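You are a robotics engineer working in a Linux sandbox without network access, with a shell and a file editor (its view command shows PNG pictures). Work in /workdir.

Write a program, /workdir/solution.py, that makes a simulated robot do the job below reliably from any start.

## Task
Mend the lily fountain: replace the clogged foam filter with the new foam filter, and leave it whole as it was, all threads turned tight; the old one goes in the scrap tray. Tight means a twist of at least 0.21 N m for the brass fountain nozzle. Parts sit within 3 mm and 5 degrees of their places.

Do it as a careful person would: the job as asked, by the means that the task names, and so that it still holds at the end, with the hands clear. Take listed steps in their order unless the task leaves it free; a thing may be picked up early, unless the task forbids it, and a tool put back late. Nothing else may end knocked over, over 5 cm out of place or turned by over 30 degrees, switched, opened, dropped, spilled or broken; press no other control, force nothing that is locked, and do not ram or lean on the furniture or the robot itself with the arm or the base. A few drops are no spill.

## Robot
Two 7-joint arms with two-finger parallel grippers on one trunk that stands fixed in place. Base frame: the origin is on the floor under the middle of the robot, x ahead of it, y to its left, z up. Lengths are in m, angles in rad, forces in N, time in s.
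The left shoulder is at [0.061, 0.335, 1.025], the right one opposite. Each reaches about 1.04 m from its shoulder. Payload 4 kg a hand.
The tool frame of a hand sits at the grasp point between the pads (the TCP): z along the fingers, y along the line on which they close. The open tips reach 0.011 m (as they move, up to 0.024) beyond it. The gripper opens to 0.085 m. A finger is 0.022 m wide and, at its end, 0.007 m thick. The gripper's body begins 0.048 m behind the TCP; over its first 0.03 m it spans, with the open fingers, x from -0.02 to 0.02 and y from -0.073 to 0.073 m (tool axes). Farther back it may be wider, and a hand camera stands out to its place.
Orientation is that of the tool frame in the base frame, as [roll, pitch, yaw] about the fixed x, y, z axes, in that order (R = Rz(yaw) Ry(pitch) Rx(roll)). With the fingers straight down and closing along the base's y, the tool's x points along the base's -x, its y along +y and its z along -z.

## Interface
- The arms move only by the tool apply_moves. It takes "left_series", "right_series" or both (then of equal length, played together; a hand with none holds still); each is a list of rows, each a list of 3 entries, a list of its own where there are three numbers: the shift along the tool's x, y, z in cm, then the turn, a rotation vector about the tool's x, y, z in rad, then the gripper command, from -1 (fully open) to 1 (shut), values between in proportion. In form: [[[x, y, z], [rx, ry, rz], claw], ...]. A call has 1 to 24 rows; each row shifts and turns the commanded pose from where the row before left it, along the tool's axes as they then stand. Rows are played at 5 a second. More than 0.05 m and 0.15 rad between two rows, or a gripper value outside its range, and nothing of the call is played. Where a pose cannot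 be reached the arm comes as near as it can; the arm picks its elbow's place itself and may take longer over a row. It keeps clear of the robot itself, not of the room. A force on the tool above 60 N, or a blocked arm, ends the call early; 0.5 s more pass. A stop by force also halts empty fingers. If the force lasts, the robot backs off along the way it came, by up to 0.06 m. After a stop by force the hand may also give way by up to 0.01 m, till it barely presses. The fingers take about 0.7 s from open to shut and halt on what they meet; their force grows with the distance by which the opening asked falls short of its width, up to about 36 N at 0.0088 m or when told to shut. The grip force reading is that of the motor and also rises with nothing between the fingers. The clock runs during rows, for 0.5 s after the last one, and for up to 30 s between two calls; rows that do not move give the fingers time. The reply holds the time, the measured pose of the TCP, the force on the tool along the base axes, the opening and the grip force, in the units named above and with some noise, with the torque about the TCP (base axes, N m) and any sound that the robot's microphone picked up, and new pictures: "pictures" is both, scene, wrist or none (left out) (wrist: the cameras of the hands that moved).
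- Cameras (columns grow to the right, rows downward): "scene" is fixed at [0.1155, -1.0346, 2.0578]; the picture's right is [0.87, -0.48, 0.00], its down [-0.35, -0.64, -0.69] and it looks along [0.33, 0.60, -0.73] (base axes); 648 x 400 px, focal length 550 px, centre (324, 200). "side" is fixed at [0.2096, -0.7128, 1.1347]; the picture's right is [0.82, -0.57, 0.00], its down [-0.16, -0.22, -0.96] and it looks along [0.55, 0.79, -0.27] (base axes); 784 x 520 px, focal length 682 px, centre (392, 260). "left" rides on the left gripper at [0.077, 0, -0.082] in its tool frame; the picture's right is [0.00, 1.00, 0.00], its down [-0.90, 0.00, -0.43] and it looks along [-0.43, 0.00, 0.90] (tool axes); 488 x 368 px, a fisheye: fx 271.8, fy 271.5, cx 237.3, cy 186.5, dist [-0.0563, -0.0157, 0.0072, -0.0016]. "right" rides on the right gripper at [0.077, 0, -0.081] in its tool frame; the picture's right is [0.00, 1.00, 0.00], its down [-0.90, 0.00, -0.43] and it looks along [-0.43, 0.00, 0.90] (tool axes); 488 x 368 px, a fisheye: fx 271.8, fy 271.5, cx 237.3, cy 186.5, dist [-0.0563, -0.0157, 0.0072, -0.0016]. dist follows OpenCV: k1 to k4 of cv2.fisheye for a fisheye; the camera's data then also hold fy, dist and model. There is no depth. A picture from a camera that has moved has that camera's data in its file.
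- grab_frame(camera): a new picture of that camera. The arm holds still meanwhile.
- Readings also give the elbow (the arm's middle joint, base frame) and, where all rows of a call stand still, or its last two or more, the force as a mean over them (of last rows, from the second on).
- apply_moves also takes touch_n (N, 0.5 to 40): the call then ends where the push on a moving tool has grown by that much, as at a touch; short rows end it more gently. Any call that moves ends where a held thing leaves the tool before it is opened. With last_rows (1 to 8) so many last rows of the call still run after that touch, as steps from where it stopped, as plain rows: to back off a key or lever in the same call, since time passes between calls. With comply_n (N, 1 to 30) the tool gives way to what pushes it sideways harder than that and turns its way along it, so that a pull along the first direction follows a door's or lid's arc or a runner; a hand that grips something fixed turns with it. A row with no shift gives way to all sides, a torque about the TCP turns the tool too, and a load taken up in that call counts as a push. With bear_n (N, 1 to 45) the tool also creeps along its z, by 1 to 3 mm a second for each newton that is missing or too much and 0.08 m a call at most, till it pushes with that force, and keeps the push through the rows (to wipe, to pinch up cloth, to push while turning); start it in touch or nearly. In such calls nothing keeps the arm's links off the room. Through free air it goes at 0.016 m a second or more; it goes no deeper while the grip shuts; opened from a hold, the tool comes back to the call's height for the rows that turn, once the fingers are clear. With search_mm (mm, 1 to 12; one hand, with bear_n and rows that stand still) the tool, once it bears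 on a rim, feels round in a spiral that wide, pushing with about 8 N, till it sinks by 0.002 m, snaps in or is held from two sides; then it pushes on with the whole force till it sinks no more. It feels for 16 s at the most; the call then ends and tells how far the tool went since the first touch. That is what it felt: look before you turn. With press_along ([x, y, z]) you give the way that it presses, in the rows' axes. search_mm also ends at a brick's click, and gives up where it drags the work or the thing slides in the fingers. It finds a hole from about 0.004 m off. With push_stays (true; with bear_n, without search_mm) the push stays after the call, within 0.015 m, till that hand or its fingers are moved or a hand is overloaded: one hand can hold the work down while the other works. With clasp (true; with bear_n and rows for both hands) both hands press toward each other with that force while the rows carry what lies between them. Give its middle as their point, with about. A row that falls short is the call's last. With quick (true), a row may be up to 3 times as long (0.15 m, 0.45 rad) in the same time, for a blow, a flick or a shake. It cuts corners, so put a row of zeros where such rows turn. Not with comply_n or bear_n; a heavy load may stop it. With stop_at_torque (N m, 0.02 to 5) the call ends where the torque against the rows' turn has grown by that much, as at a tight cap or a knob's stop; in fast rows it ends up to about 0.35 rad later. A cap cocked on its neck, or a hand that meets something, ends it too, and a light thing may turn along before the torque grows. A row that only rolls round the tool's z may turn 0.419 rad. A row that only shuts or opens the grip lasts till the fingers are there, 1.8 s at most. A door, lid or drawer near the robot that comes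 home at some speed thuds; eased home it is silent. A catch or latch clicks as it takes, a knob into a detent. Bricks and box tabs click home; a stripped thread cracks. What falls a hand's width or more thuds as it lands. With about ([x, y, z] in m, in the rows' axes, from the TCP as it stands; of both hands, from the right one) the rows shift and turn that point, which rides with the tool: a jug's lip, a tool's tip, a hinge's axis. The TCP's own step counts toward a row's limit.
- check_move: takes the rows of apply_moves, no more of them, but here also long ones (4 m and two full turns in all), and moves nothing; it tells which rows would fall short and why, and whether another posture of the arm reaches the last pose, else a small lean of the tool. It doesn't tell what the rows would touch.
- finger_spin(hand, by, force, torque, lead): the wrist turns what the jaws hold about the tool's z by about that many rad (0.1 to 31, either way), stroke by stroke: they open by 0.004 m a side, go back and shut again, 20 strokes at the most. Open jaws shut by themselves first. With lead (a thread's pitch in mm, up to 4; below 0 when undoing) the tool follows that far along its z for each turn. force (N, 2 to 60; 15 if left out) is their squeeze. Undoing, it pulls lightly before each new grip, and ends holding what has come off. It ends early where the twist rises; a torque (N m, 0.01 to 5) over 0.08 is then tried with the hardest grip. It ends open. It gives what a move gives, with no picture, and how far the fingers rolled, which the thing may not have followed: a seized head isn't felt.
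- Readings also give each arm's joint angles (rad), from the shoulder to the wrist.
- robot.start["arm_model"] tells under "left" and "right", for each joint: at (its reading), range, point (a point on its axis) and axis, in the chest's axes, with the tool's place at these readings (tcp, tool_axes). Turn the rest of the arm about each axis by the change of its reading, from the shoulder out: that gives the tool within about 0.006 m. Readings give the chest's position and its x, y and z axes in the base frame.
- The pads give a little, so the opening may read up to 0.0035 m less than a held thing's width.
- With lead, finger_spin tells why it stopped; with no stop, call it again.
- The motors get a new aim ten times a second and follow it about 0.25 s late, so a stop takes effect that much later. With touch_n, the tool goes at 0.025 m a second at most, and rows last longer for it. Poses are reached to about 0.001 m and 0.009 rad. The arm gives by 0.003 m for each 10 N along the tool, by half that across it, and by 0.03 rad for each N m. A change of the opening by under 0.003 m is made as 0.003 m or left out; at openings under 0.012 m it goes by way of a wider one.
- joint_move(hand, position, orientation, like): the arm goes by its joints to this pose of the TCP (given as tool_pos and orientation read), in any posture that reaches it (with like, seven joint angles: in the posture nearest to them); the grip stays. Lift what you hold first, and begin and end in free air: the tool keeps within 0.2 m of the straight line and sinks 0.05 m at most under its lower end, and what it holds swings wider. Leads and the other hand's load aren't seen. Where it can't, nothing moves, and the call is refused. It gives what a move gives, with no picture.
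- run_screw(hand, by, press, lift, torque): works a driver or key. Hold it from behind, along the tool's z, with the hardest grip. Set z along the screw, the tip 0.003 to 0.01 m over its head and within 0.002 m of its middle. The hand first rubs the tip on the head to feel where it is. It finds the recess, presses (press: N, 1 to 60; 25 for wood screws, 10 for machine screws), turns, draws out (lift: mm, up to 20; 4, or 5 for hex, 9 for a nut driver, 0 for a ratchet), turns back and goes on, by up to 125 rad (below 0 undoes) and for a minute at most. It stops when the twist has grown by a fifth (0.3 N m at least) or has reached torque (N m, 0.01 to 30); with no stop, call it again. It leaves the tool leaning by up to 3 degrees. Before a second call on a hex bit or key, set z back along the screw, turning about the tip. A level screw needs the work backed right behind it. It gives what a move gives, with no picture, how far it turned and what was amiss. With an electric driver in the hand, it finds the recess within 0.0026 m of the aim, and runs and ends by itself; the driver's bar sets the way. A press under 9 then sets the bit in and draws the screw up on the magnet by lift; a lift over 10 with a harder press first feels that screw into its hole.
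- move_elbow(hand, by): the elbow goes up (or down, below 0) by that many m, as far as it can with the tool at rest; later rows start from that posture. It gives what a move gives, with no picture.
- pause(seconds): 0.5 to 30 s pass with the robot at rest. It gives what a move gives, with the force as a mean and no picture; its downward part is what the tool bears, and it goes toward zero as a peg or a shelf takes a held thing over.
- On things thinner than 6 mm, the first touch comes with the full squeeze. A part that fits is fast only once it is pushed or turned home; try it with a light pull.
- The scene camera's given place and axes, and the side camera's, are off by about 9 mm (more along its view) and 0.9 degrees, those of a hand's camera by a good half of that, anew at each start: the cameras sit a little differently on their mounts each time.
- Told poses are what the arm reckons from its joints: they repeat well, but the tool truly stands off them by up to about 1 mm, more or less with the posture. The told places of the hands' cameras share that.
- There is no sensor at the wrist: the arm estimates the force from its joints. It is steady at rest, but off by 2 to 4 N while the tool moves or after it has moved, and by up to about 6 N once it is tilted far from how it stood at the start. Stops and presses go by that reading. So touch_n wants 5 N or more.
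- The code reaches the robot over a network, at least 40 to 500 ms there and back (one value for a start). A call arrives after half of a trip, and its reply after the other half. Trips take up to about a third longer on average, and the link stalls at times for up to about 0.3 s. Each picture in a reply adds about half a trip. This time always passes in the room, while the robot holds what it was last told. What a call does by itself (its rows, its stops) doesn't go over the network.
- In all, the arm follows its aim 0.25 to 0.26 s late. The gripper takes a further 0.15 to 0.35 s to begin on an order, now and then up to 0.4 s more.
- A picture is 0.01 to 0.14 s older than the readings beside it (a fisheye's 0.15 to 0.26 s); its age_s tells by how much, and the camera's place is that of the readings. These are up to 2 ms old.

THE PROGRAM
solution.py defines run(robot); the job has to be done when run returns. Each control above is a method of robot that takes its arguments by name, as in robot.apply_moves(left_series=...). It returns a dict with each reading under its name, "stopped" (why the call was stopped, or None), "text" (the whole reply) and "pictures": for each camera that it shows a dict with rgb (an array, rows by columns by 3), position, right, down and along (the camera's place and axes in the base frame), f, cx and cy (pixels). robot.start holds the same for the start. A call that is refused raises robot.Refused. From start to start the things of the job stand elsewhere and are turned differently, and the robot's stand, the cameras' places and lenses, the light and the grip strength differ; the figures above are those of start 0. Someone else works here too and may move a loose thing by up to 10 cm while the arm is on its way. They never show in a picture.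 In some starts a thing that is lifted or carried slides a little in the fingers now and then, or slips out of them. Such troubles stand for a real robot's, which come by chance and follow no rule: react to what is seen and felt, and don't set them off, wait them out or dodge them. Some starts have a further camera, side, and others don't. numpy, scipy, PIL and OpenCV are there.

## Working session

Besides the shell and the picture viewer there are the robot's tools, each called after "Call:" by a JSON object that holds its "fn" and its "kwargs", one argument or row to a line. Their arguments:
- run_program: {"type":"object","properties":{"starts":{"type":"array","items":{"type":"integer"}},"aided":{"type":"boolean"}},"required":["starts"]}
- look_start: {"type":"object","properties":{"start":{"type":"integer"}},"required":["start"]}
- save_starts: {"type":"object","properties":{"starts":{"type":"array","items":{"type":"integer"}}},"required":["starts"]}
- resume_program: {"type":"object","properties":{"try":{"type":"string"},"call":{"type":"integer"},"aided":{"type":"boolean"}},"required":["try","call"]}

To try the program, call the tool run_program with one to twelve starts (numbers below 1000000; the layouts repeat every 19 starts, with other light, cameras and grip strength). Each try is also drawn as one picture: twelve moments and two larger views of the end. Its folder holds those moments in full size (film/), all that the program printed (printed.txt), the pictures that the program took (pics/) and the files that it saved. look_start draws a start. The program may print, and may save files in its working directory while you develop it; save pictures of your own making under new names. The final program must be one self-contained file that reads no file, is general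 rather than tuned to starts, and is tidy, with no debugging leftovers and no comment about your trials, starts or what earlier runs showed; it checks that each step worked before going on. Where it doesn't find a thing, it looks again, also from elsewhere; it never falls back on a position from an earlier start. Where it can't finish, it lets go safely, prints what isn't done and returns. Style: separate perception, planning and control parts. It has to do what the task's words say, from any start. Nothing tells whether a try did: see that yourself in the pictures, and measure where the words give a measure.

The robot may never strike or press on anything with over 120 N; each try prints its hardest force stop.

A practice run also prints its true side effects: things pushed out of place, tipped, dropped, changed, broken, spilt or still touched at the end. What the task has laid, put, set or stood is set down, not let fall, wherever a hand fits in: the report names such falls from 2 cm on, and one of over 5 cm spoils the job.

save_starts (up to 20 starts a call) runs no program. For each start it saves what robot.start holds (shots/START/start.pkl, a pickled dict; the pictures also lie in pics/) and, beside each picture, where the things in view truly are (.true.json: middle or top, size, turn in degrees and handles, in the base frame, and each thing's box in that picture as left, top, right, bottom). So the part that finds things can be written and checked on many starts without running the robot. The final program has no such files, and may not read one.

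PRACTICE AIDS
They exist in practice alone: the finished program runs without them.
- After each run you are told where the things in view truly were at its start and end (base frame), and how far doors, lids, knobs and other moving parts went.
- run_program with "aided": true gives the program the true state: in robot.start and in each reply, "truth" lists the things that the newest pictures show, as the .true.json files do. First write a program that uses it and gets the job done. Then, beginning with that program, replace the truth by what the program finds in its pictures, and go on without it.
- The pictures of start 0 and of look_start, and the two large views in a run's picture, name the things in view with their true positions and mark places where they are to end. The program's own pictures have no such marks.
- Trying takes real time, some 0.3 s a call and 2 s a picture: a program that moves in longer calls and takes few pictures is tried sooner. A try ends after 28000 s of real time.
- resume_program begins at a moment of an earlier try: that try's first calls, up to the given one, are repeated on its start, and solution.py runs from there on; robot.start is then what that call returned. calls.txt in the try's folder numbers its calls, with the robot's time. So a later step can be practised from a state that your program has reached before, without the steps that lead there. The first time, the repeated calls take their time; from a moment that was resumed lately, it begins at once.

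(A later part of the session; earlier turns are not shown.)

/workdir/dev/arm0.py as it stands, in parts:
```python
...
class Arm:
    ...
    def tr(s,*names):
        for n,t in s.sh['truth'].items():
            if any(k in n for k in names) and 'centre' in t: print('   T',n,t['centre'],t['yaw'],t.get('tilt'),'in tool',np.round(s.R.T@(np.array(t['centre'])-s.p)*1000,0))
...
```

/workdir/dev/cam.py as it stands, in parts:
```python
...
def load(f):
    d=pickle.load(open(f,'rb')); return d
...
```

```bash
cd /workdir; ls; ls dev runs; cat dev/arm0.py; cat dev/aided1.py
```

```text
dev
pics
runs
shots
solution.py
start0
dev:
aided1.py
arm0.py
base.py
cal0.npy
cal0.py
cam.py
e1.py
e2.py
e3.py
e4.py
e5.py
e6.py
mont.py
prof.py
rect.py
top.py

runs:
002_start0
003_start0
004_start0
005_start0
006_start0
007_start0
import numpy as np, cv2, math, time, pickle, os
from scipy.spatial.transform import Rotation as Rot
UP=np.array([0,0,1.])
def rot(v): return Rot.from_rotvec(v).as_matrix()
def rotvec(R): return Rot.from_matrix(R).as_rotvec()
def hand_R(az,tilt=0.): return rot(az*UP)@rot([0,-tilt,0])@np.diag([-1.,1.,-1.])
class Arm:
    def __init__(s,robot,h,shared):
        s.r=robot; s.h=h; s.sh=shared; s.claw=-1.; s.resync()
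    def g(s,k): return s.sh['last'][s.h+'_'+k]
    @property
    def p(s): return np.array(s.g('tool_pos'))
    @property
    def R(s): return Rot.from_euler('xyz',s.g('orientation')).as_matrix()
    def resync(s): s.ap,s.aR=s.p,s.R
    def take(s,rep):
        s.sh['last']=rep
        for t in rep.get('truth',[]) or []: s.sh['truth'][t['name']]=t
        return rep
    def rows(s,p0,R0,p1,R1,step,astep):
        rv=rotvec(R0.T@R1); n=max(1,int(math.ceil(max(np.linalg.norm(p1-p0)/step,np.linalg.norm(rv)/astep))))
        return [[((R0@rot(rv*i/n)).T@(p1-p0)/n*100).tolist(),(rv/n).tolist(),s.claw] for i in range(n)]
    def play(s,rows,**kw):
        for i in range(0,len(rows),24):
            rep=s.take(s.r.apply_moves(**{s.h+'_series':rows[i:i+24]},**kw))
            if rep['stopped']: break
        return rep
    def go(s,p1,R1=None,step=0.035,astep=0.13,tag='go',**kw):
        p1=np.array(p1,float); R1=s.aR if R1 is None else R1; p0=s.ap
        rep=s.play(s.rows(p0,s.aR,p1,R1,step,astep),**kw)
        s.ap,s.aR=p1,R1
        err=s.p-p1
        if rep['stopped']:
            d=p1-p0; s.ap=p0+d*np.clip((s.p-p0)@d/max(d@d,1e-12),0,1)
        if np.linalg.norm(s.p-s.ap)>0.005 or np.linalg.norm(rotvec(s.R.T@s.aR))>0.04: s.resync()
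        print(f"{rep['time_s']:.0f} {tag}",s.h[0],np.round(p1,4),'err',np.round(err*1000,1),'%.1f'%np.degrees(np.linalg.norm(rotvec(s.R.T@R1))),'F',s.g('contact_force'),'w',s.g('gripper_width'),s.g('grip_force'),'q',np.round(s.g('joint angles'),1),(rep['stopped'] or '')[:130])
        return rep
    def settle(s,tol=0.0006,n=4):
        for k in range(n):
            e=s.ap-s.p; e[2]=0
            if np.linalg.norm(e)<tol: break
            s.play([[(s.aR.T@e*100*0.8).tolist(),[0,0,0],s.claw]])
        print('  settle',k,np.round((s.p-s.ap)*1000,1))
    def grip(s,w):
        s.claw=float(np.clip(1-2*w/0.085,-1,1)); rep=s.play([[[0,0,0],[0,0,0],s.claw]])
        print(f"{rep['time_s']:.0f} grip",w,'w',s.g('gripper_width'),'f',s.g('grip_force'),'F',s.g('contact_force'),'T',s.g('torque'),rep['stopped'] or '')
        return rep
    def roll(s,a,step=0.41,dz=0,**kw):
        n=int(math.ceil(abs(a)/step)); rep=s.play([[[0,0,dz*100/n],[0,0,a/n],s.claw]]*n,**kw)
        got=rotvec((s.aR@rot([0,0,a])).T@s.R)[2]
        s.aR=s.aR@rot([0,0,a+(got if rep['stopped'] else 0)]); s.ap=s.ap+s.aR[:,2]*dz
        print(f"{rep['time_s']:.0f} roll",round(a,2),'miss',round(got,2),s.p,'F',s.g('contact_force'),'T',s.g('torque'),'q7',s.g('joint angles')[6],(rep['stopped'] or '')[:200],[l for l in rep['text'].split('\n') if 'sound' in l or 'hear' in l])
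        return rep
    def snap(s,cam=None,name=''):
        cam=cam or s.h; rep=s.r.grab_frame(camera=cam); s.sh['n']+=1
        for t in rep.get('truth',[]) or []: s.sh['truth'][t['name']]=t
        pickle.dump(dict(pic=rep['pictures'][cam],rep={k:v for k,v in s.sh['last'].items() if k not in('pictures','text')},truth=rep.get('truth')),open(f"snap_{s.sh['n']:03d}_{name}_{cam}.pkl",'wb'))
        return rep.get('truth',[])
    def tr(s,*names):
        for n,t in s.sh['truth'].items():
            if any(k in n for k in names) and 'centre' in t: print('   T',n,t['centre'],t['yaw'],t.get('tilt'),'in tool',np.round(s.R.T@(np.array(t['centre'])-s.p)*1000,0))
def setup(robot):
    sh=dict(last=robot.start,truth={t['name']:t for t in robot.start.get('truth',[]) or []},n=0)
    return Arm(robot,'left',sh),Arm(robot,'right',sh),sh
def brief(r,h='left'):
    o='right' if h=='left' else 'left'
    print([l for l in r['text'].split('\n') if not l.startswith((o,'chest',h+'_elbow',h+'_joint'))], r['stopped'])
SH=np.array([0.061,0.335,0]); TILT=0.75; TZ=0.74; TIP=0.911
# name: (key, seat z, radius, tcp height above foot, back-off, open, shut)
P={'small':('small lily',0.859,0.047,0.040,0.005,0.05,0.015),'large':('large lily',0.814,0.069,0.044,0.005,0.05,0.015),
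   'cover':('pump cover',0.756,0.036,0.062,0.006,0.054,0.02),'old':('clogged',0.756,0.028,0.025,0.004,0.07,0.048),'new':('new foam',0.756,0.028,0.025,0.004,0.07,0.048),
   'nozzle':('nozzle',0.899,0.015,0.0245,0,0.05,0.015)}
def azof(xy): return math.atan2(xy[1]-SH[1],xy[0]-SH[0])
def dirv(a): return np.array([math.cos(a),math.sin(a),0])
def segd(p,a,b):
    d=b-a; t=np.clip((p-a)@d/(d@d),0,1); return np.linalg.norm(p-a-t*d)
UNDER=np.array([(0.0,0.035,0.02,-0.022),(0.0,-0.035,0.02,-0.022),(0.035,0.045,0.03,0.01),(0.035,-0.045,0.03,0.01),(0.122,0,0.025,-0.006),(0.08,0,0.045,0.035),(0.155,0,0.055,0.04)])
def discs(n,q):
    return {'large':[(q,0.069,0.764),(q,0.014,0.785)],'small':[(q,0.047,0.764),(q,0.014,0.78)],'cover':[(q,0.036,0.798)],'nozzle':[(q,0.014,0.774)],'new':[(q,0.028,0.764)],
      'basin':[(q,0.101,0.786),(q,0.069,0.84),(q,0.047,0.93)]}[n]
def clear(q,z,a,obs):
    e=dirv(a); n=dirv(a+math.pi/2); m=1
    for bk,sd,r,h in UNDER:
        for p,rp,top in obs:
            m=min(m,max(np.linalg.norm(q-bk*e+sd*n-p)-r-rp,1.5*(z+h-top)))
    return m
def bestaz(n,q,obs):
    best=None
    for rel in (0.45,0.6,0.3,0.75,0.9,1.05):
        m=clear(q,TZ+P[n][3],azof(q)+rel,obs)
        if m>0.015: return azof(q)+rel
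    return None
EDGES={(0.623,-0.029):0.46,(0.634,0.161):0.46,(0.732,0.145):0.51,(0.712,0.135):0.51,(0.579,0.007):0.41,(0.562,0.024):0.41,(0.719,0.105):0.46,(0.581,0.164):0.41,(0.535,0.113):0.36,(0.692,0.1):0.46,(0.655,0.171):0.41,(0.582,0.135):0.46,(0.58,0.153):0.41,(0.599,0.169):0.41,(0.58,0.045):0.41,(0.571,0.135):0.41,(0.499,0.042):0.37,(0.575,0.163):0.36,(0.56,0.197):0.36}
def plan(c,f,edge):
    edge=EDGES[(round(c[0],3),round(c[1],3))]
    at={'basin':c,'new':f}; order=['nozzle','small','large','cover']; RAD={k:v[2] for k,v in P.items()}; RAD['basin']=0.101; RAD['nozzle']=0.035
    def obs(names): return [d for k in names if k in at for d in discs(k,at[k])]
    def azs():
        out={}
        for i,k in enumerate(order):
            if k in at and k!='nozzle': out[k]=bestaz(k,at[k],obs(['basin','new']+order[:i]))
        out['new']=bestaz('new',f,obs(['basin']+order))
        return out
    for n in ['large','small','cover','nozzle']:
        r=RAD[n]
        C=[np.array([x,y,0]) for x in np.arange(edge+r+0.025,c[0]+0.14-r,0.01) for y in np.arange(c[1],0.64,0.01)]
        C=[q for q in C if all(np.linalg.norm(q-p)>r+RAD[k]+0.025 for k,p in at.items()) and (n!='nozzle' or np.linalg.norm(q-SH)<0.66)]
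        for q in sorted(C,key=lambda q:np.linalg.norm(q-c)):
            at[n]=q
            if None not in azs().values() and clear(c,0.78,azof(c)+0.45,obs(order+['new']))>0.015: break
        else: raise RuntimeError('no room '+n)
    return at,azs()
def run(robot):
    a,b,sh=setup(robot); t0=time.time()
    def T(n): return next(t for k,t in sh['truth'].items() if P[n][0] in k)
    def xy(n): return np.array([*T(n)['centre'][:2],0])
    c=np.array([*sh['truth']['fountain basin']['centre'][:2],0]); f=xy('new')
    park,paz=plan(c,f,min(c[0]-0.12,f[0]-0.06)); print(park)
    az=azof(c)+0.45
    b.go([0.33,-0.40,1.12],step=0.045)
    def pose(n,p,z,az,off=np.zeros(3)):
        R=hand_R(az,0 if n=='nozzle' else TILT); return p+(z+P[n][3])*UP-P[n][4]*dirv(az)-off,R
    near=c-0.09*dirv(azof(c))
    a.go(near+1.04*UP,hand_R(az,0.35)); a.snap(name='cal')
    a.go(near+0.99*UP,hand_R(az+1.3,0.1)); a.snap(name='cal')
    a.go(near+0.07*dirv(az)+0.99*UP,hand_R(az,0.6)); a.snap(name='cal')
    a.go(near+0.96*UP,hand_R(az,0)); a.snap(name='cal')
    a.go(near+0.935*UP); a.go(c+0.935*UP); a.grip(0.04); a.go(c+0.9235*UP,step=0.01)
    a.roll(2.7-a.g('joint angles')[6]); a.settle(); a.snap(name='nozzle_on')
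    for k in range(6):
        a.grip(0.0)
        if k==0: a.snap(name='nozzle_ref')
        a.roll(-5.4); a.tr('nozzle')
        if k>=2:
            z=a.p[2]; keep=a.ap; r=a.go(a.ap+0.006*UP,step=0.002,touch_n=7,tag='pull')
            if a.p[2]-z>0.004: break
            a.go(keep)
        a.grip(0.036); a.roll(5.4); a.go(a.ap+0.001*UP)
    a.go(c+0.942*UP,step=0.01); a.snap(name='nozzle_held'); a.tr('nozzle')
    def held(n,tag):
        a.snap(name=n+'_'+tag); a.tr(P[n][0])
        if a.g('grip_force')<1 or a.g('gripper_width')<0.022: raise RuntimeError('lost '+n)
    def lost(r,n):
        if r['stopped'] and 'force' not in r['stopped']:
            brief(r); robot.pause(seconds=1); a.snap(name='lost'); a.snap('scene','lost'); a.snap('side','lost'); a.tr(P[n][0]); raise RuntimeError('lost '+n)
    def put(n,q,z,az,R=None):
        p,R0=pose(n,q,z,az); R=R0 if R is None else R
        lost(a.go([p[0],p[1],a.ap[2]],R),n); lost(a.go(p+0.012*UP),n); held(n,'low')
        a.go(p-0.008*UP,step=0.004,touch_n=5,tag='set'); a.grip(P[n][5]); a.snap(name=n+'_put'); a.tr(P[n][0])
        a.go(a.ap+0.06*UP); a.snap(name=n+'_left'); a.tr(P[n][0])
    def pick(n,z,az,onpipe=False):
        a.grip(P[n][5])
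        q=c if onpipe else xy(n); p,R=pose(n,q,z,az)
        hi=0.955 if n!='nozzle' else 0.93
        a.go([a.ap[0],a.ap[1],max(hi,a.ap[2])],step=0.045); a.go([p[0],p[1],hi],R,step=0.045)
        if onpipe: a.snap(name=n+'_high')
        for k in range(3):
            a.go(p+0.06*UP,R); a.snap(name=n+'_hover')
            if onpipe or np.linalg.norm(xy(n)-q)<0.003: break
            print('MOVED',n,q,xy(n)); q=xy(n); p,R=pose(n,q,z,az)
        a.go(p,step=0.02); a.snap(name=n+'_at'); a.tr(P[n][0])
        if not onpipe and np.linalg.norm(xy(n)-q)>0.004:
            print('MOVED LATE',n,q,xy(n)); a.go(p+0.06*UP); return pick(n,z,az)
        a.grip(P[n][6]); held(n,'ref' if onpipe else 'grip')
        lost(a.go([p[0],p[1],0.922+P[n][3] if n!='nozzle' else 0.93],step=0.02,tag='lift'),n)
        if onpipe: held(n,'top')
    def insert(n):
        p,R=pose(n,c,0.917,az) ; 
        if n=='nozzle': R=a.aR; lost(a.go(near+0.942*UP),n)
        lost(a.go(p,R),n); held(n,'pre')
        off=xy(n)-c; p=p-off; a.go(p); a.settle()
        end=p+(P[n][1]-0.917)*UP
        r=a.go(end-0.004*UP,step=0.005,touch_n=6,tag='insert'); a.snap(name=n+'_in'); a.tr(P[n][0])
        left=a.p[2]-end[2]
        if left>(0.003 if n!='nozzle' else 0.006):
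            print('SEARCH',left)
            r=a.play([[[0,0,0],[0,0,0],a.claw]]*4,bear_n=6,search_mm=4,press_along=(a.aR.T@-UP).tolist()); brief(r); a.resync(); a.snap(name=n+'_in'); a.tr(P[n][0])
            end[:2]=a.p[:2]; a.go(end-0.004*UP,step=0.005,touch_n=8,tag='insert')
    Rn=a.aR
    lost(a.go(near+0.942*UP),'nozzle'); a.roll(2.0-a.g('joint angles')[6]); put('nozzle',park['nozzle'],TZ,0,hand_R(azof(park['nozzle'])+0.8))
    for n in ['small','large','cover']:
        pick(n,P[n][1],az,True); put(n,park[n],TZ,paz[n])
    pick('old',0.756,az,True)
    tray=np.array([*sh['truth']['scrap']['top'][:2],0]); put('old',tray,0.744,azof(tray)+0.3)
    for n in ['new','cover','large','small']:
        pick(n,TZ,paz[n]); insert(n); a.grip(P[n][5]); a.snap(name=n+'_done'); a.tr(P[n][0]); a.go([a.ap[0],a.ap[1],0.955])
    a.go(near+0.96*UP)
    pick('nozzle',TZ,azof(xy('nozzle'))+0.8); a.roll(-2.6-a.g('joint angles')[6]); insert('nozzle')
    for k in range(7):
        r=a.roll(5.3,stop_at_torque=0.25,dz=0.001)
        if r['stopped']: break
        a.grip(0.036); a.roll(-5.3); a.grip(0.0)
    a.snap(name='tight'); a.tr('nozzle','small')
    for k in range(2):
        a.grip(0.036); a.roll(-0.6); a.grip(0.0); a.roll(0.3,step=0.05); a.snap(name='tight'); a.tr('nozzle','small')
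    a.grip(0.06); a.go(a.ap+0.012*UP); a.go(near+0.94*UP); a.go(near+1.0*UP); a.snap(name='end'); a.snap('side','end'); a.tr('')
    print('real',time.time()-t0)
```

```bash
cd /workdir; cat dev/cam.py dev/cal0.py dev/rect.py dev/mont.py dev/top.py; cat shots/0/pics/*scene*.true.json | head -150
```

```text
import pickle,numpy as np,cv2,glob,json
from scipy.spatial.transform import Rotation as Rot
from scipy.optimize import least_squares
from scipy.ndimage import map_coordinates
class Cam:
    def __init__(s,p,corr=np.zeros(6)):
        s.p=p; s.rgb=p['rgb']; A=np.array([p['right'],p['down'],p['along']]).T
        U,_,V=np.linalg.svd(A); s.A0=U@V; s.o0=np.array(p['position']); s.set(corr)
    def set(s,corr):
        s.o=s.o0+s.A0@corr[:3]; s.A=s.A0@Rot.from_rotvec(corr[3:]).as_matrix(); return s
    def proj(s,P):
        p=s.p; W=(np.asarray(P)-s.o)@s.A; x,y,z=W[...,0],W[...,1],W[...,2]
        if 'dist' in p:
            r=np.hypot(x,y)+1e-12;t=np.arctan2(r,z);k=p['dist'];d=t*(1+k[0]*t**2+k[1]*t**4+k[2]*t**6+k[3]*t**8)
            return np.stack([p['cx']+p['f']*d*x/r,p['cy']+p['fy']*d*y/r],-1)
        return np.stack([p['cx']+p['f']*x/z,p['cy']+p['f']*y/z],-1)
def load(f):
    d=pickle.load(open(f,'rb')); return d
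def circle(c,r,z,n=120):
    a=np.linspace(0,2*np.pi,n,endpoint=False); return np.c_[c[0]+r*np.cos(a),c[1]+r*np.sin(a),np.full(n,z)]
import sys; sys.path.insert(0,'dev')
from cam import *
fs=['runs/002_start0/snap_%s_left.pkl'%n for n in ['above','above2','above3','above4','tilt','leaf','atn','atn3']]+['runs/005_start0/snap_%d_left.pkl'%n for n in [1,4,6,12,14,18,22,24,28,32] if glob.glob('runs/005_start0/snap_%d_left.pkl'%n)]
print(len(fs), sorted(glob.glob('runs/005_start0/snap*left.pkl')))
cams=[Cam(load(f)['pic']) for f in fs]
x=np.r_[np.zeros(6),0.623,-0.029,0.101,0.79]
for it,span in enumerate([14,10,5,3,3]):
    obs=[]
    for c in cams:
        c.set(x[:6]); P=circle(x[6:8],x[8],x[9],180); uv=c.proj(P); t=np.roll(uv,-1,0)-np.roll(uv,1,0); n=np.c_[t[:,1],-t[:,0]]; n/=np.linalg.norm(n,axis=1)[:,None]
        ctr=c.proj([*x[6:8],x[9]]); n*=np.sign(((uv-ctr)*n).sum(1))[:,None]
        s=np.arange(-span-3,span+3.01,0.25); S=uv[:,None]+s[None,:,None]*n[:,None]
        im=cv2.GaussianBlur(c.rgb.astype('f4'),(0,0),0.7)
        V=np.stack([map_coordinates(im[...,k],[S[...,1],S[...,0]],order=1,cval=np.nan) for k in range(3)],-1)
        g=np.gradient(V[...,0],axis=1); g[:,:12]=0; g[:,-12:]=0; g=np.nan_to_num(g); k=g.argmax(1); i=np.arange(len(k))
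        inn=V[i,np.clip(k-10,0,len(s)-1)]; out=V[i,np.clip(k+10,0,len(s)-1)]
        d=P[:,:2]-x[6:8]; d/=np.linalg.norm(d,axis=1)[:,None]; lean=((c.o[:2]-P[:,:2])*d).sum(1)/(c.o[2]-x[9])
        ok=(inn[:,1]>inn[:,0]+8)&(inn[:,2]>inn[:,0]+5)&(out.min(1)>90)&(np.ptp(out,axis=1)<45)&(lean<0)
        obs.append((np.where(ok)[0],S[i,k][ok],n[ok]))
    def res(x):
        P=circle(x[6:8],x[8],x[9],180)
        return np.concatenate([((c.set(x[:6]).proj(P[i])-e)*n).sum(1) for c,(i,e,n) in zip(cams,obs)]+[x[:3]/0.02,x[3:6]/0.03])
    r=least_squares(res,x,loss='soft_l1',f_scale=0.5,x_scale=1e-3); x=r.x
    print(np.round(x*1000,2),len(r.fun),np.median(abs(r.fun)))
print(np.sqrt(np.diag(np.linalg.inv(r.jac.T@r.jac)))*1000*0.3)
k=0
for f,(i,e,n) in zip(fs,obs): print(f[-18:],len(i),np.round(np.mean(r.fun[k:k+len(i)]),2),np.round(np.std(r.fun[k:k+len(i)]),2)); k+=len(i)
np.save('dev/cal0.npy',x)
import sys; sys.path.insert(0,'dev')
from cam import *
x=np.load('dev/cal0.npy'); c0=x[6:8]
def side(f,c,z0,z1,w,s=5000,zoff=0):
    cam=Cam(load(f)['pic'],x[:6]); d=np.array(c)-cam.o[:2]; d/=np.linalg.norm(d); e=np.array([d[1],-d[0],0])
    X,Z=np.meshgrid(np.arange(-w,w,1/s),np.arange(z1,z0,-1/s)); P=np.array([*c,0])+X[...,None]*e+Z[...,None]*np.array([0,0,1])
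    uv=cam.proj(P).astype('f4'); im=cv2.remap(cam.rgb,uv[...,0],uv[...,1],cv2.INTER_CUBIC); im=(255*(im/255.)**0.7).astype('u1'); o=im.copy()
    for a in np.arange(-0.1,0.1,0.01):
        k=int(round((a+w)*s)); cv2.line(im,(k,0),(k,3000),(0,255,255),1); cv2.putText(o,'%d'%round(a*1000),(k+2,12),0,0.4,(255,0,0),1); cv2.putText(im,'%d'%round(a*1000),(k+2,12),0,0.4,(255,0,0),1)
    for a in np.arange(0.7,1,0.01):
        k=int(round((z1-a)*s)); cv2.line(im,(0,k),(3000,k),(0,255,255),1); cv2.putText(o,'%d'%round(a*1000),(2,k-2),0,0.4,(255,0,0),1); cv2.putText(im,'%d'%round(a*1000),(2,k-2),0,0.4,(255,0,0),1)
    print(f,np.round(cam.o-[*c,0],3))
    return cv2.addWeighted(im,0.35,o,0.65,0)
def top(f,c,z,w,s=4000):
    cam=Cam(load(f)['pic'],x[:6])
    X,Y=np.meshgrid(np.arange(-w,w,1/s),np.arange(w,-w,-1/s)); P=np.dstack([X+c[0],Y+c[1],X*0+z])
    uv=cam.proj(P).astype('f4'); im=cv2.remap(cam.rgb,uv[...,0],uv[...,1],cv2.INTER_CUBIC); o=im.copy()
    for r in np.arange(0.01,w,0.01): cv2.circle(im,(int(w*s),int(w*s)),int(r*s),(0,255,255),1)
    print(f,np.round(cam.o-[*c,0],3))
    return cv2.addWeighted(im,0.35,o,0.65,0)
def put(ims,W=1900):
    rows=[[]]
    for i in ims:
        if sum(j.shape[1] for j in rows[-1])+i.shape[1]>W: rows.append([])
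        rows[-1].append(i)
    H=sum(max(j.shape[0] for j in r) for r in rows); M=np.zeros((H,W,3),'u1'); y=0
    for r in rows:
        x_=0
        for j in r: M[y:y+j.shape[0],x_:x_+j.shape[1]]=j; x_+=j.shape[1]
        y+=max(j.shape[0] for j in r)
    cv2.imwrite('/tmp/a.png',M[...,::-1])
if __name__=='__main__':
    R='runs/005_start0/snap_%d_left.pkl'
    put([side(R%7,c0,0.80,0.92,0.075),side(R%16,c0,0.79,0.89,0.075),side(R%24,c0,0.84,0.92,0.02),side(R%25,c0,0.74,0.83,0.06),side('runs/002_start0/snap_tilt_left.pkl',c0,0.86,0.95,0.05),top('runs/002_start0/snap_above_left.pkl',c0,0.88,0.06),top(R%15,c0,0.828,0.08)])
import sys
from PIL import Image, ImageDraw
def mont(files,out,cols=3,scale=1.0,crop=None):
    ims=[Image.open(f).convert('RGB') for f in files]
    if crop: ims=[i.crop(crop) for i in ims]
    ims=[i.resize((int(i.width*scale),int(i.height*scale)),Image.LANCZOS) for i in ims]
    w=max(i.width for i in ims);h=max(i.height for i in ims)
    M=Image.new('RGB',(w*min(cols,len(ims)),h*((len(ims)+cols-1)//cols)))
    for j,(im,f) in enumerate(zip(ims,files)):
        ImageDraw.Draw(im).text((3,3),f.split('/')[-1],fill=(255,255,0)); M.paste(im,((j%cols)*w,(j//cols)*h))
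    M.save(out)
if __name__=='__main__':
    import argparse
    a=argparse.ArgumentParser();a.add_argument('f',nargs='+');a.add_argument('-o',default='/tmp/a.png');a.add_argument('-c',type=int,default=3);a.add_argument('-s',type=float,default=1);a.add_argument('--crop',type=int,nargs=4)
    a=a.parse_args();mont(a.f,a.o,a.c,a.s,a.crop)
import pickle,numpy as np,cv2
outs=[]
s_=400
for i in range(19):
    s=pickle.load(open(f'shots/{i}/start.pkl','rb'))
    xs=np.arange(1.2,0.2,-1/s_);ys=np.arange(0.75,-0.45,-1/s_)
    Y,X=np.meshgrid(ys,xs);P=np.dstack([X,Y,np.full_like(X,0.74)])
    acc=None
    for cam in ['left','right','scene']:
        p=s['pictures'][cam]
        W=P-p['position'];x,y,z=W@p['right'],W@p['down'],W@p['along']
        if 'dist' in p:
            r=np.hypot(x,y);t=np.arctan2(r,z);k=p['dist'];d=t*(1+k[0]*t**2+k[1]*t**4+k[2]*t**6+k[3]*t**8)
            u=p['cx']+p['f']*d*x/r;v=p['cy']+p['fy']*d*y/r
        else: u=p['cx']+p['f']*x/z;v=p['cy']+p['f']*y/z
        im=cv2.remap(p['rgb'],u.astype('f4'),v.astype('f4'),cv2.INTER_LINEAR)
        if acc is None: acc=im
        else:
            m=acc.max(2)<70; acc[m]=im[m]
    im=acc
    for x in np.arange(0.2,1.2,0.2):
        k=int((1.2-x)*s_);cv2.line(im,(0,k),(2000,k),(0,255,255),1);cv2.putText(im,'%.1f'%x,(2,k-2),0,0.4,(255,0,0),1)
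    for y in np.arange(-0.4,0.7,0.2):
        k=int((0.75-y)*s_);cv2.line(im,(k,0),(k,2000),(0,255,255),1);cv2.putText(im,'%.1f'%y,(k+2,12),0,0.4,(255,0,0),1)
    cv2.putText(im,str(i),(440,390),0,0.8,(255,255,0),2)
    outs.append(im)
outs.append(outs[0]*0)
cv2.imwrite('/tmp/a.png',np.vstack([np.hstack(outs[k:k+4]) for k in range(0,20,4)])[...,::-1])
{"time_s": 0.0, "things": [{"name": "fountain basin", "centre": [0.623, -0.029, 0.826], "size": [0.202, 0.202, 0.171], "yaw": -83.0, "tilt": 0, "foot_top_z": [0.74, 0.911], "box": [277, 196, 342, 244]}, {"name": "new foam filter", "centre": [0.694, 0.31, 0.752], "size": [0.056, 0.056, 0.024], "yaw": -90.0, "tilt": 0, "foot_top_z": [0.74, 0.764], "box": [274, 143, 290, 159]}, {"name": "pump cover", "centre": [0.623, -0.029, 0.785], "size": [0.07, 0.07, 0.058], "yaw": -83.0, "tilt": 0, "foot_top_z": [0.756, 0.814], "box": [298, 219, 321, 230]}, {"name": "large lily dish", "centre": [0.623, -0.029, 0.836], "size": [0.136, 0.136, 0.045], "yaw": -83.0, "tilt": 0, "foot_top_z": [0.814, 0.859], "box": [286, 193, 332, 222]}, {"name": "small lily dish", "centre": [0.623, -0.029, 0.879], "size": [0.092, 0.092, 0.04], "yaw": -83.0, "tilt": 0, "foot_top_z": [0.859, 0.899], "box": [293, 184, 325, 206]}, {"name": "brass fountain nozzle", "centre": [0.623, -0.029, 0.916], "size": [0.028, 0.028, 0.034], "yaw": -83.0, "tilt": 0, "foot_top_z": [0.899, 0.933], "box": [304, 180, 314, 193]}, {"name": "scrap", "top": [0.722, -0.259, 0.744], "size": [0.124, 0.094], "yaw": -58.0}]}
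```

```bash
cd /workdir; python3 dev/top.py; python3 - <<'E'
import pickle,json,glob,numpy as np
for i in range(19):
    s=pickle.load(open(f'shots/{i}/start.pkl','rb'))
    T={}
    for f in glob.glob(f'shots/{i}/pics/*.true.json'):
        for t in json.load(open(f))['things']: T[t['name']]=t
    c=np.array(T['fountain basin']['centre'][:2]); f=np.array(T['new foam filter']['centre'][:2]); tr=T['scrap']
    print(i,c,f,np.round(np.linalg.norm(f-c),3),tr['top'],tr['yaw'],list(s['pictures']),s['left_tool_pos'],s['right_tool_pos'],s.get('chest position'))
E
```

```text
0 [ 0.623 -0.029] [0.694 0.31 ] 0.346 [0.722, -0.259, 0.744] -58.0 ['scene', 'right', 'left', 'side'] [0.4436, 0.1225, 1.0802] [0.4165, -0.1936, 1.1133] [0.0, -0.0001, 1.0249]
1 [0.634 0.161] [0.676 0.371] 0.214 [0.611, -0.083, 0.744] -106.0 ['scene', 'right', 'left', 'side'] [0.4566, 0.2958, 1.1058] [0.5212, -0.1532, 1.0348] [-0.0001, -0.0001, 1.0246]
2 [0.732 0.145] [0.564 0.368] 0.279 [0.738, -0.079, 0.744] -92.0 ['scene', 'right', 'left', 'side'] [0.4556, 0.2947, 1.0344] [0.4526, -0.0858, 1.0551] [0.0, -0.0001, 1.0247]
3 [0.712 0.135] [0.707 0.409] 0.274 [0.794, -0.12, 0.744] -127.0 ['scene', 'right', 'left', 'side'] [0.4807, 0.3203, 1.0843] [0.367, -0.0808, 1.1373] [-0.0, -0.0001, 1.0248]
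4 [0.579 0.007] [0.464 0.182] 0.209 [0.576, -0.212, 0.744] -92.0 ['scene', 'right', 'left', 'side'] [0.4223, 0.1819, 1.1334] [0.4313, -0.1598, 1.0803] [-0.0002, 0.0, 1.0249]
5 [0.562 0.024] [0.563 0.263] 0.239 [0.661, -0.262, 0.744] -81.0 ['scene', 'right', 'left', 'side'] [0.4399, 0.1336, 1.0412] [0.4175, -0.1917, 1.1252] [-0.0, 0.0, 1.0248]
6 [0.719 0.105] [0.691 0.277] 0.174 [0.611, -0.104, 0.744] -74.0 ['scene', 'right', 'left', 'side'] [0.4238, 0.1792, 1.1204] [0.4451, -0.1167, 1.0556] [-0.0, 0.0, 1.0249]
7 [0.581 0.164] [0.631 0.357] 0.199 [0.562, -0.159, 0.744] -88.0 ['scene', 'right', 'left', 'side'] [0.4617, 0.2868, 1.0517] [0.4442, -0.1191, 1.115] [-0.0001, -0.0002, 1.0247]
8 [0.535 0.113] [0.592 0.412] 0.304 [0.502, -0.114, 0.744] -80.0 ['scene', 'right', 'left', 'side'] [0.3875, 0.2479, 1.1177] [0.5115, -0.184, 1.0447] [-0.0002, -0.0, 1.0249]
9 [0.692 0.1  ] [0.583 0.311] 0.237 [0.723, -0.137, 0.744] -87.0 ['scene', 'right', 'left', 'side'] [0.4217, 0.1825, 1.1204] [0.4243, -0.178, 1.1383] [-0.0, -0.0, 1.0247]
10 [0.655 0.171] [0.664 0.346] 0.175 [0.545, -0.106, 0.744] -103.0 ['scene', 'right', 'left', 'side'] [0.4857, 0.3692, 1.0566] [0.442, -0.125, 1.0633] [0.0, 0.0002, 1.0249]
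11 [0.582 0.135] [0.618 0.365] 0.233 [0.652, -0.115, 0.744] -104.0 ['scene', 'right', 'left', 'side'] [0.4819, 0.2507, 1.0416] [0.452, -0.0849, 1.0419] [0.0001, 0.0001, 1.0247]
12 [0.58  0.153] [0.473 0.38 ] 0.251 [0.561, -0.118, 0.744] -94.0 ['scene', 'right', 'left', 'side'] [0.3886, 0.2458, 1.116] [0.4522, -0.083, 1.0991] [-0.0002, 0.0001, 1.0248]
13 [0.599 0.169] [0.557 0.448] 0.282 [0.61, -0.077, 0.744] -74.0 ['scene', 'right', 'left', 'side'] [0.4462, 0.3109, 1.0634] [0.4442, -0.1189, 1.0642] [0.0002, -0.0, 1.0248]
14 [0.58  0.045] [0.654 0.25 ] 0.218 [0.581, -0.184, 0.744] -88.0 ['scene', 'right', 'left', 'side'] [0.4329, 0.1565, 1.0572] [0.4253, -0.1746, 1.1417] [0.0001, 0.0001, 1.0248]
15 [0.571 0.135] [0.659 0.346] 0.229 [0.491, -0.091, 0.744] -93.0 ['scene', 'right', 'left', 'side'] [0.4022, 0.2206, 1.0908] [0.4455, -0.1132, 1.0398] [-0.0001, -0.0001, 1.0247]
16 [0.499 0.042] [0.445 0.299] 0.263 [0.533, -0.21, 0.744] -119.0 ['scene', 'right', 'left', 'side'] [0.5057, 0.1993, 1.0556] [0.4374, -0.1428, 1.126] [-0.0001, 0.0001, 1.025]
17 [0.575 0.163] [0.442 0.367] 0.244 [0.516, -0.084, 0.744] -117.0 ['scene', 'right', 'left', 'side'] [0.4717, 0.3833, 1.1124] [0.443, -0.1238, 1.0941] [-0.0002, -0.0001, 1.0248]
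18 [0.56  0.197] [0.609 0.439] 0.247 [0.455, -0.061, 0.744] -63.0 ['scene', 'right', 'left', 'side'] [0.4526, 0.4339, 1.0544] [0.4533, -0.076, 1.0913] [0.0002, 0.0001, 1.0248]
```

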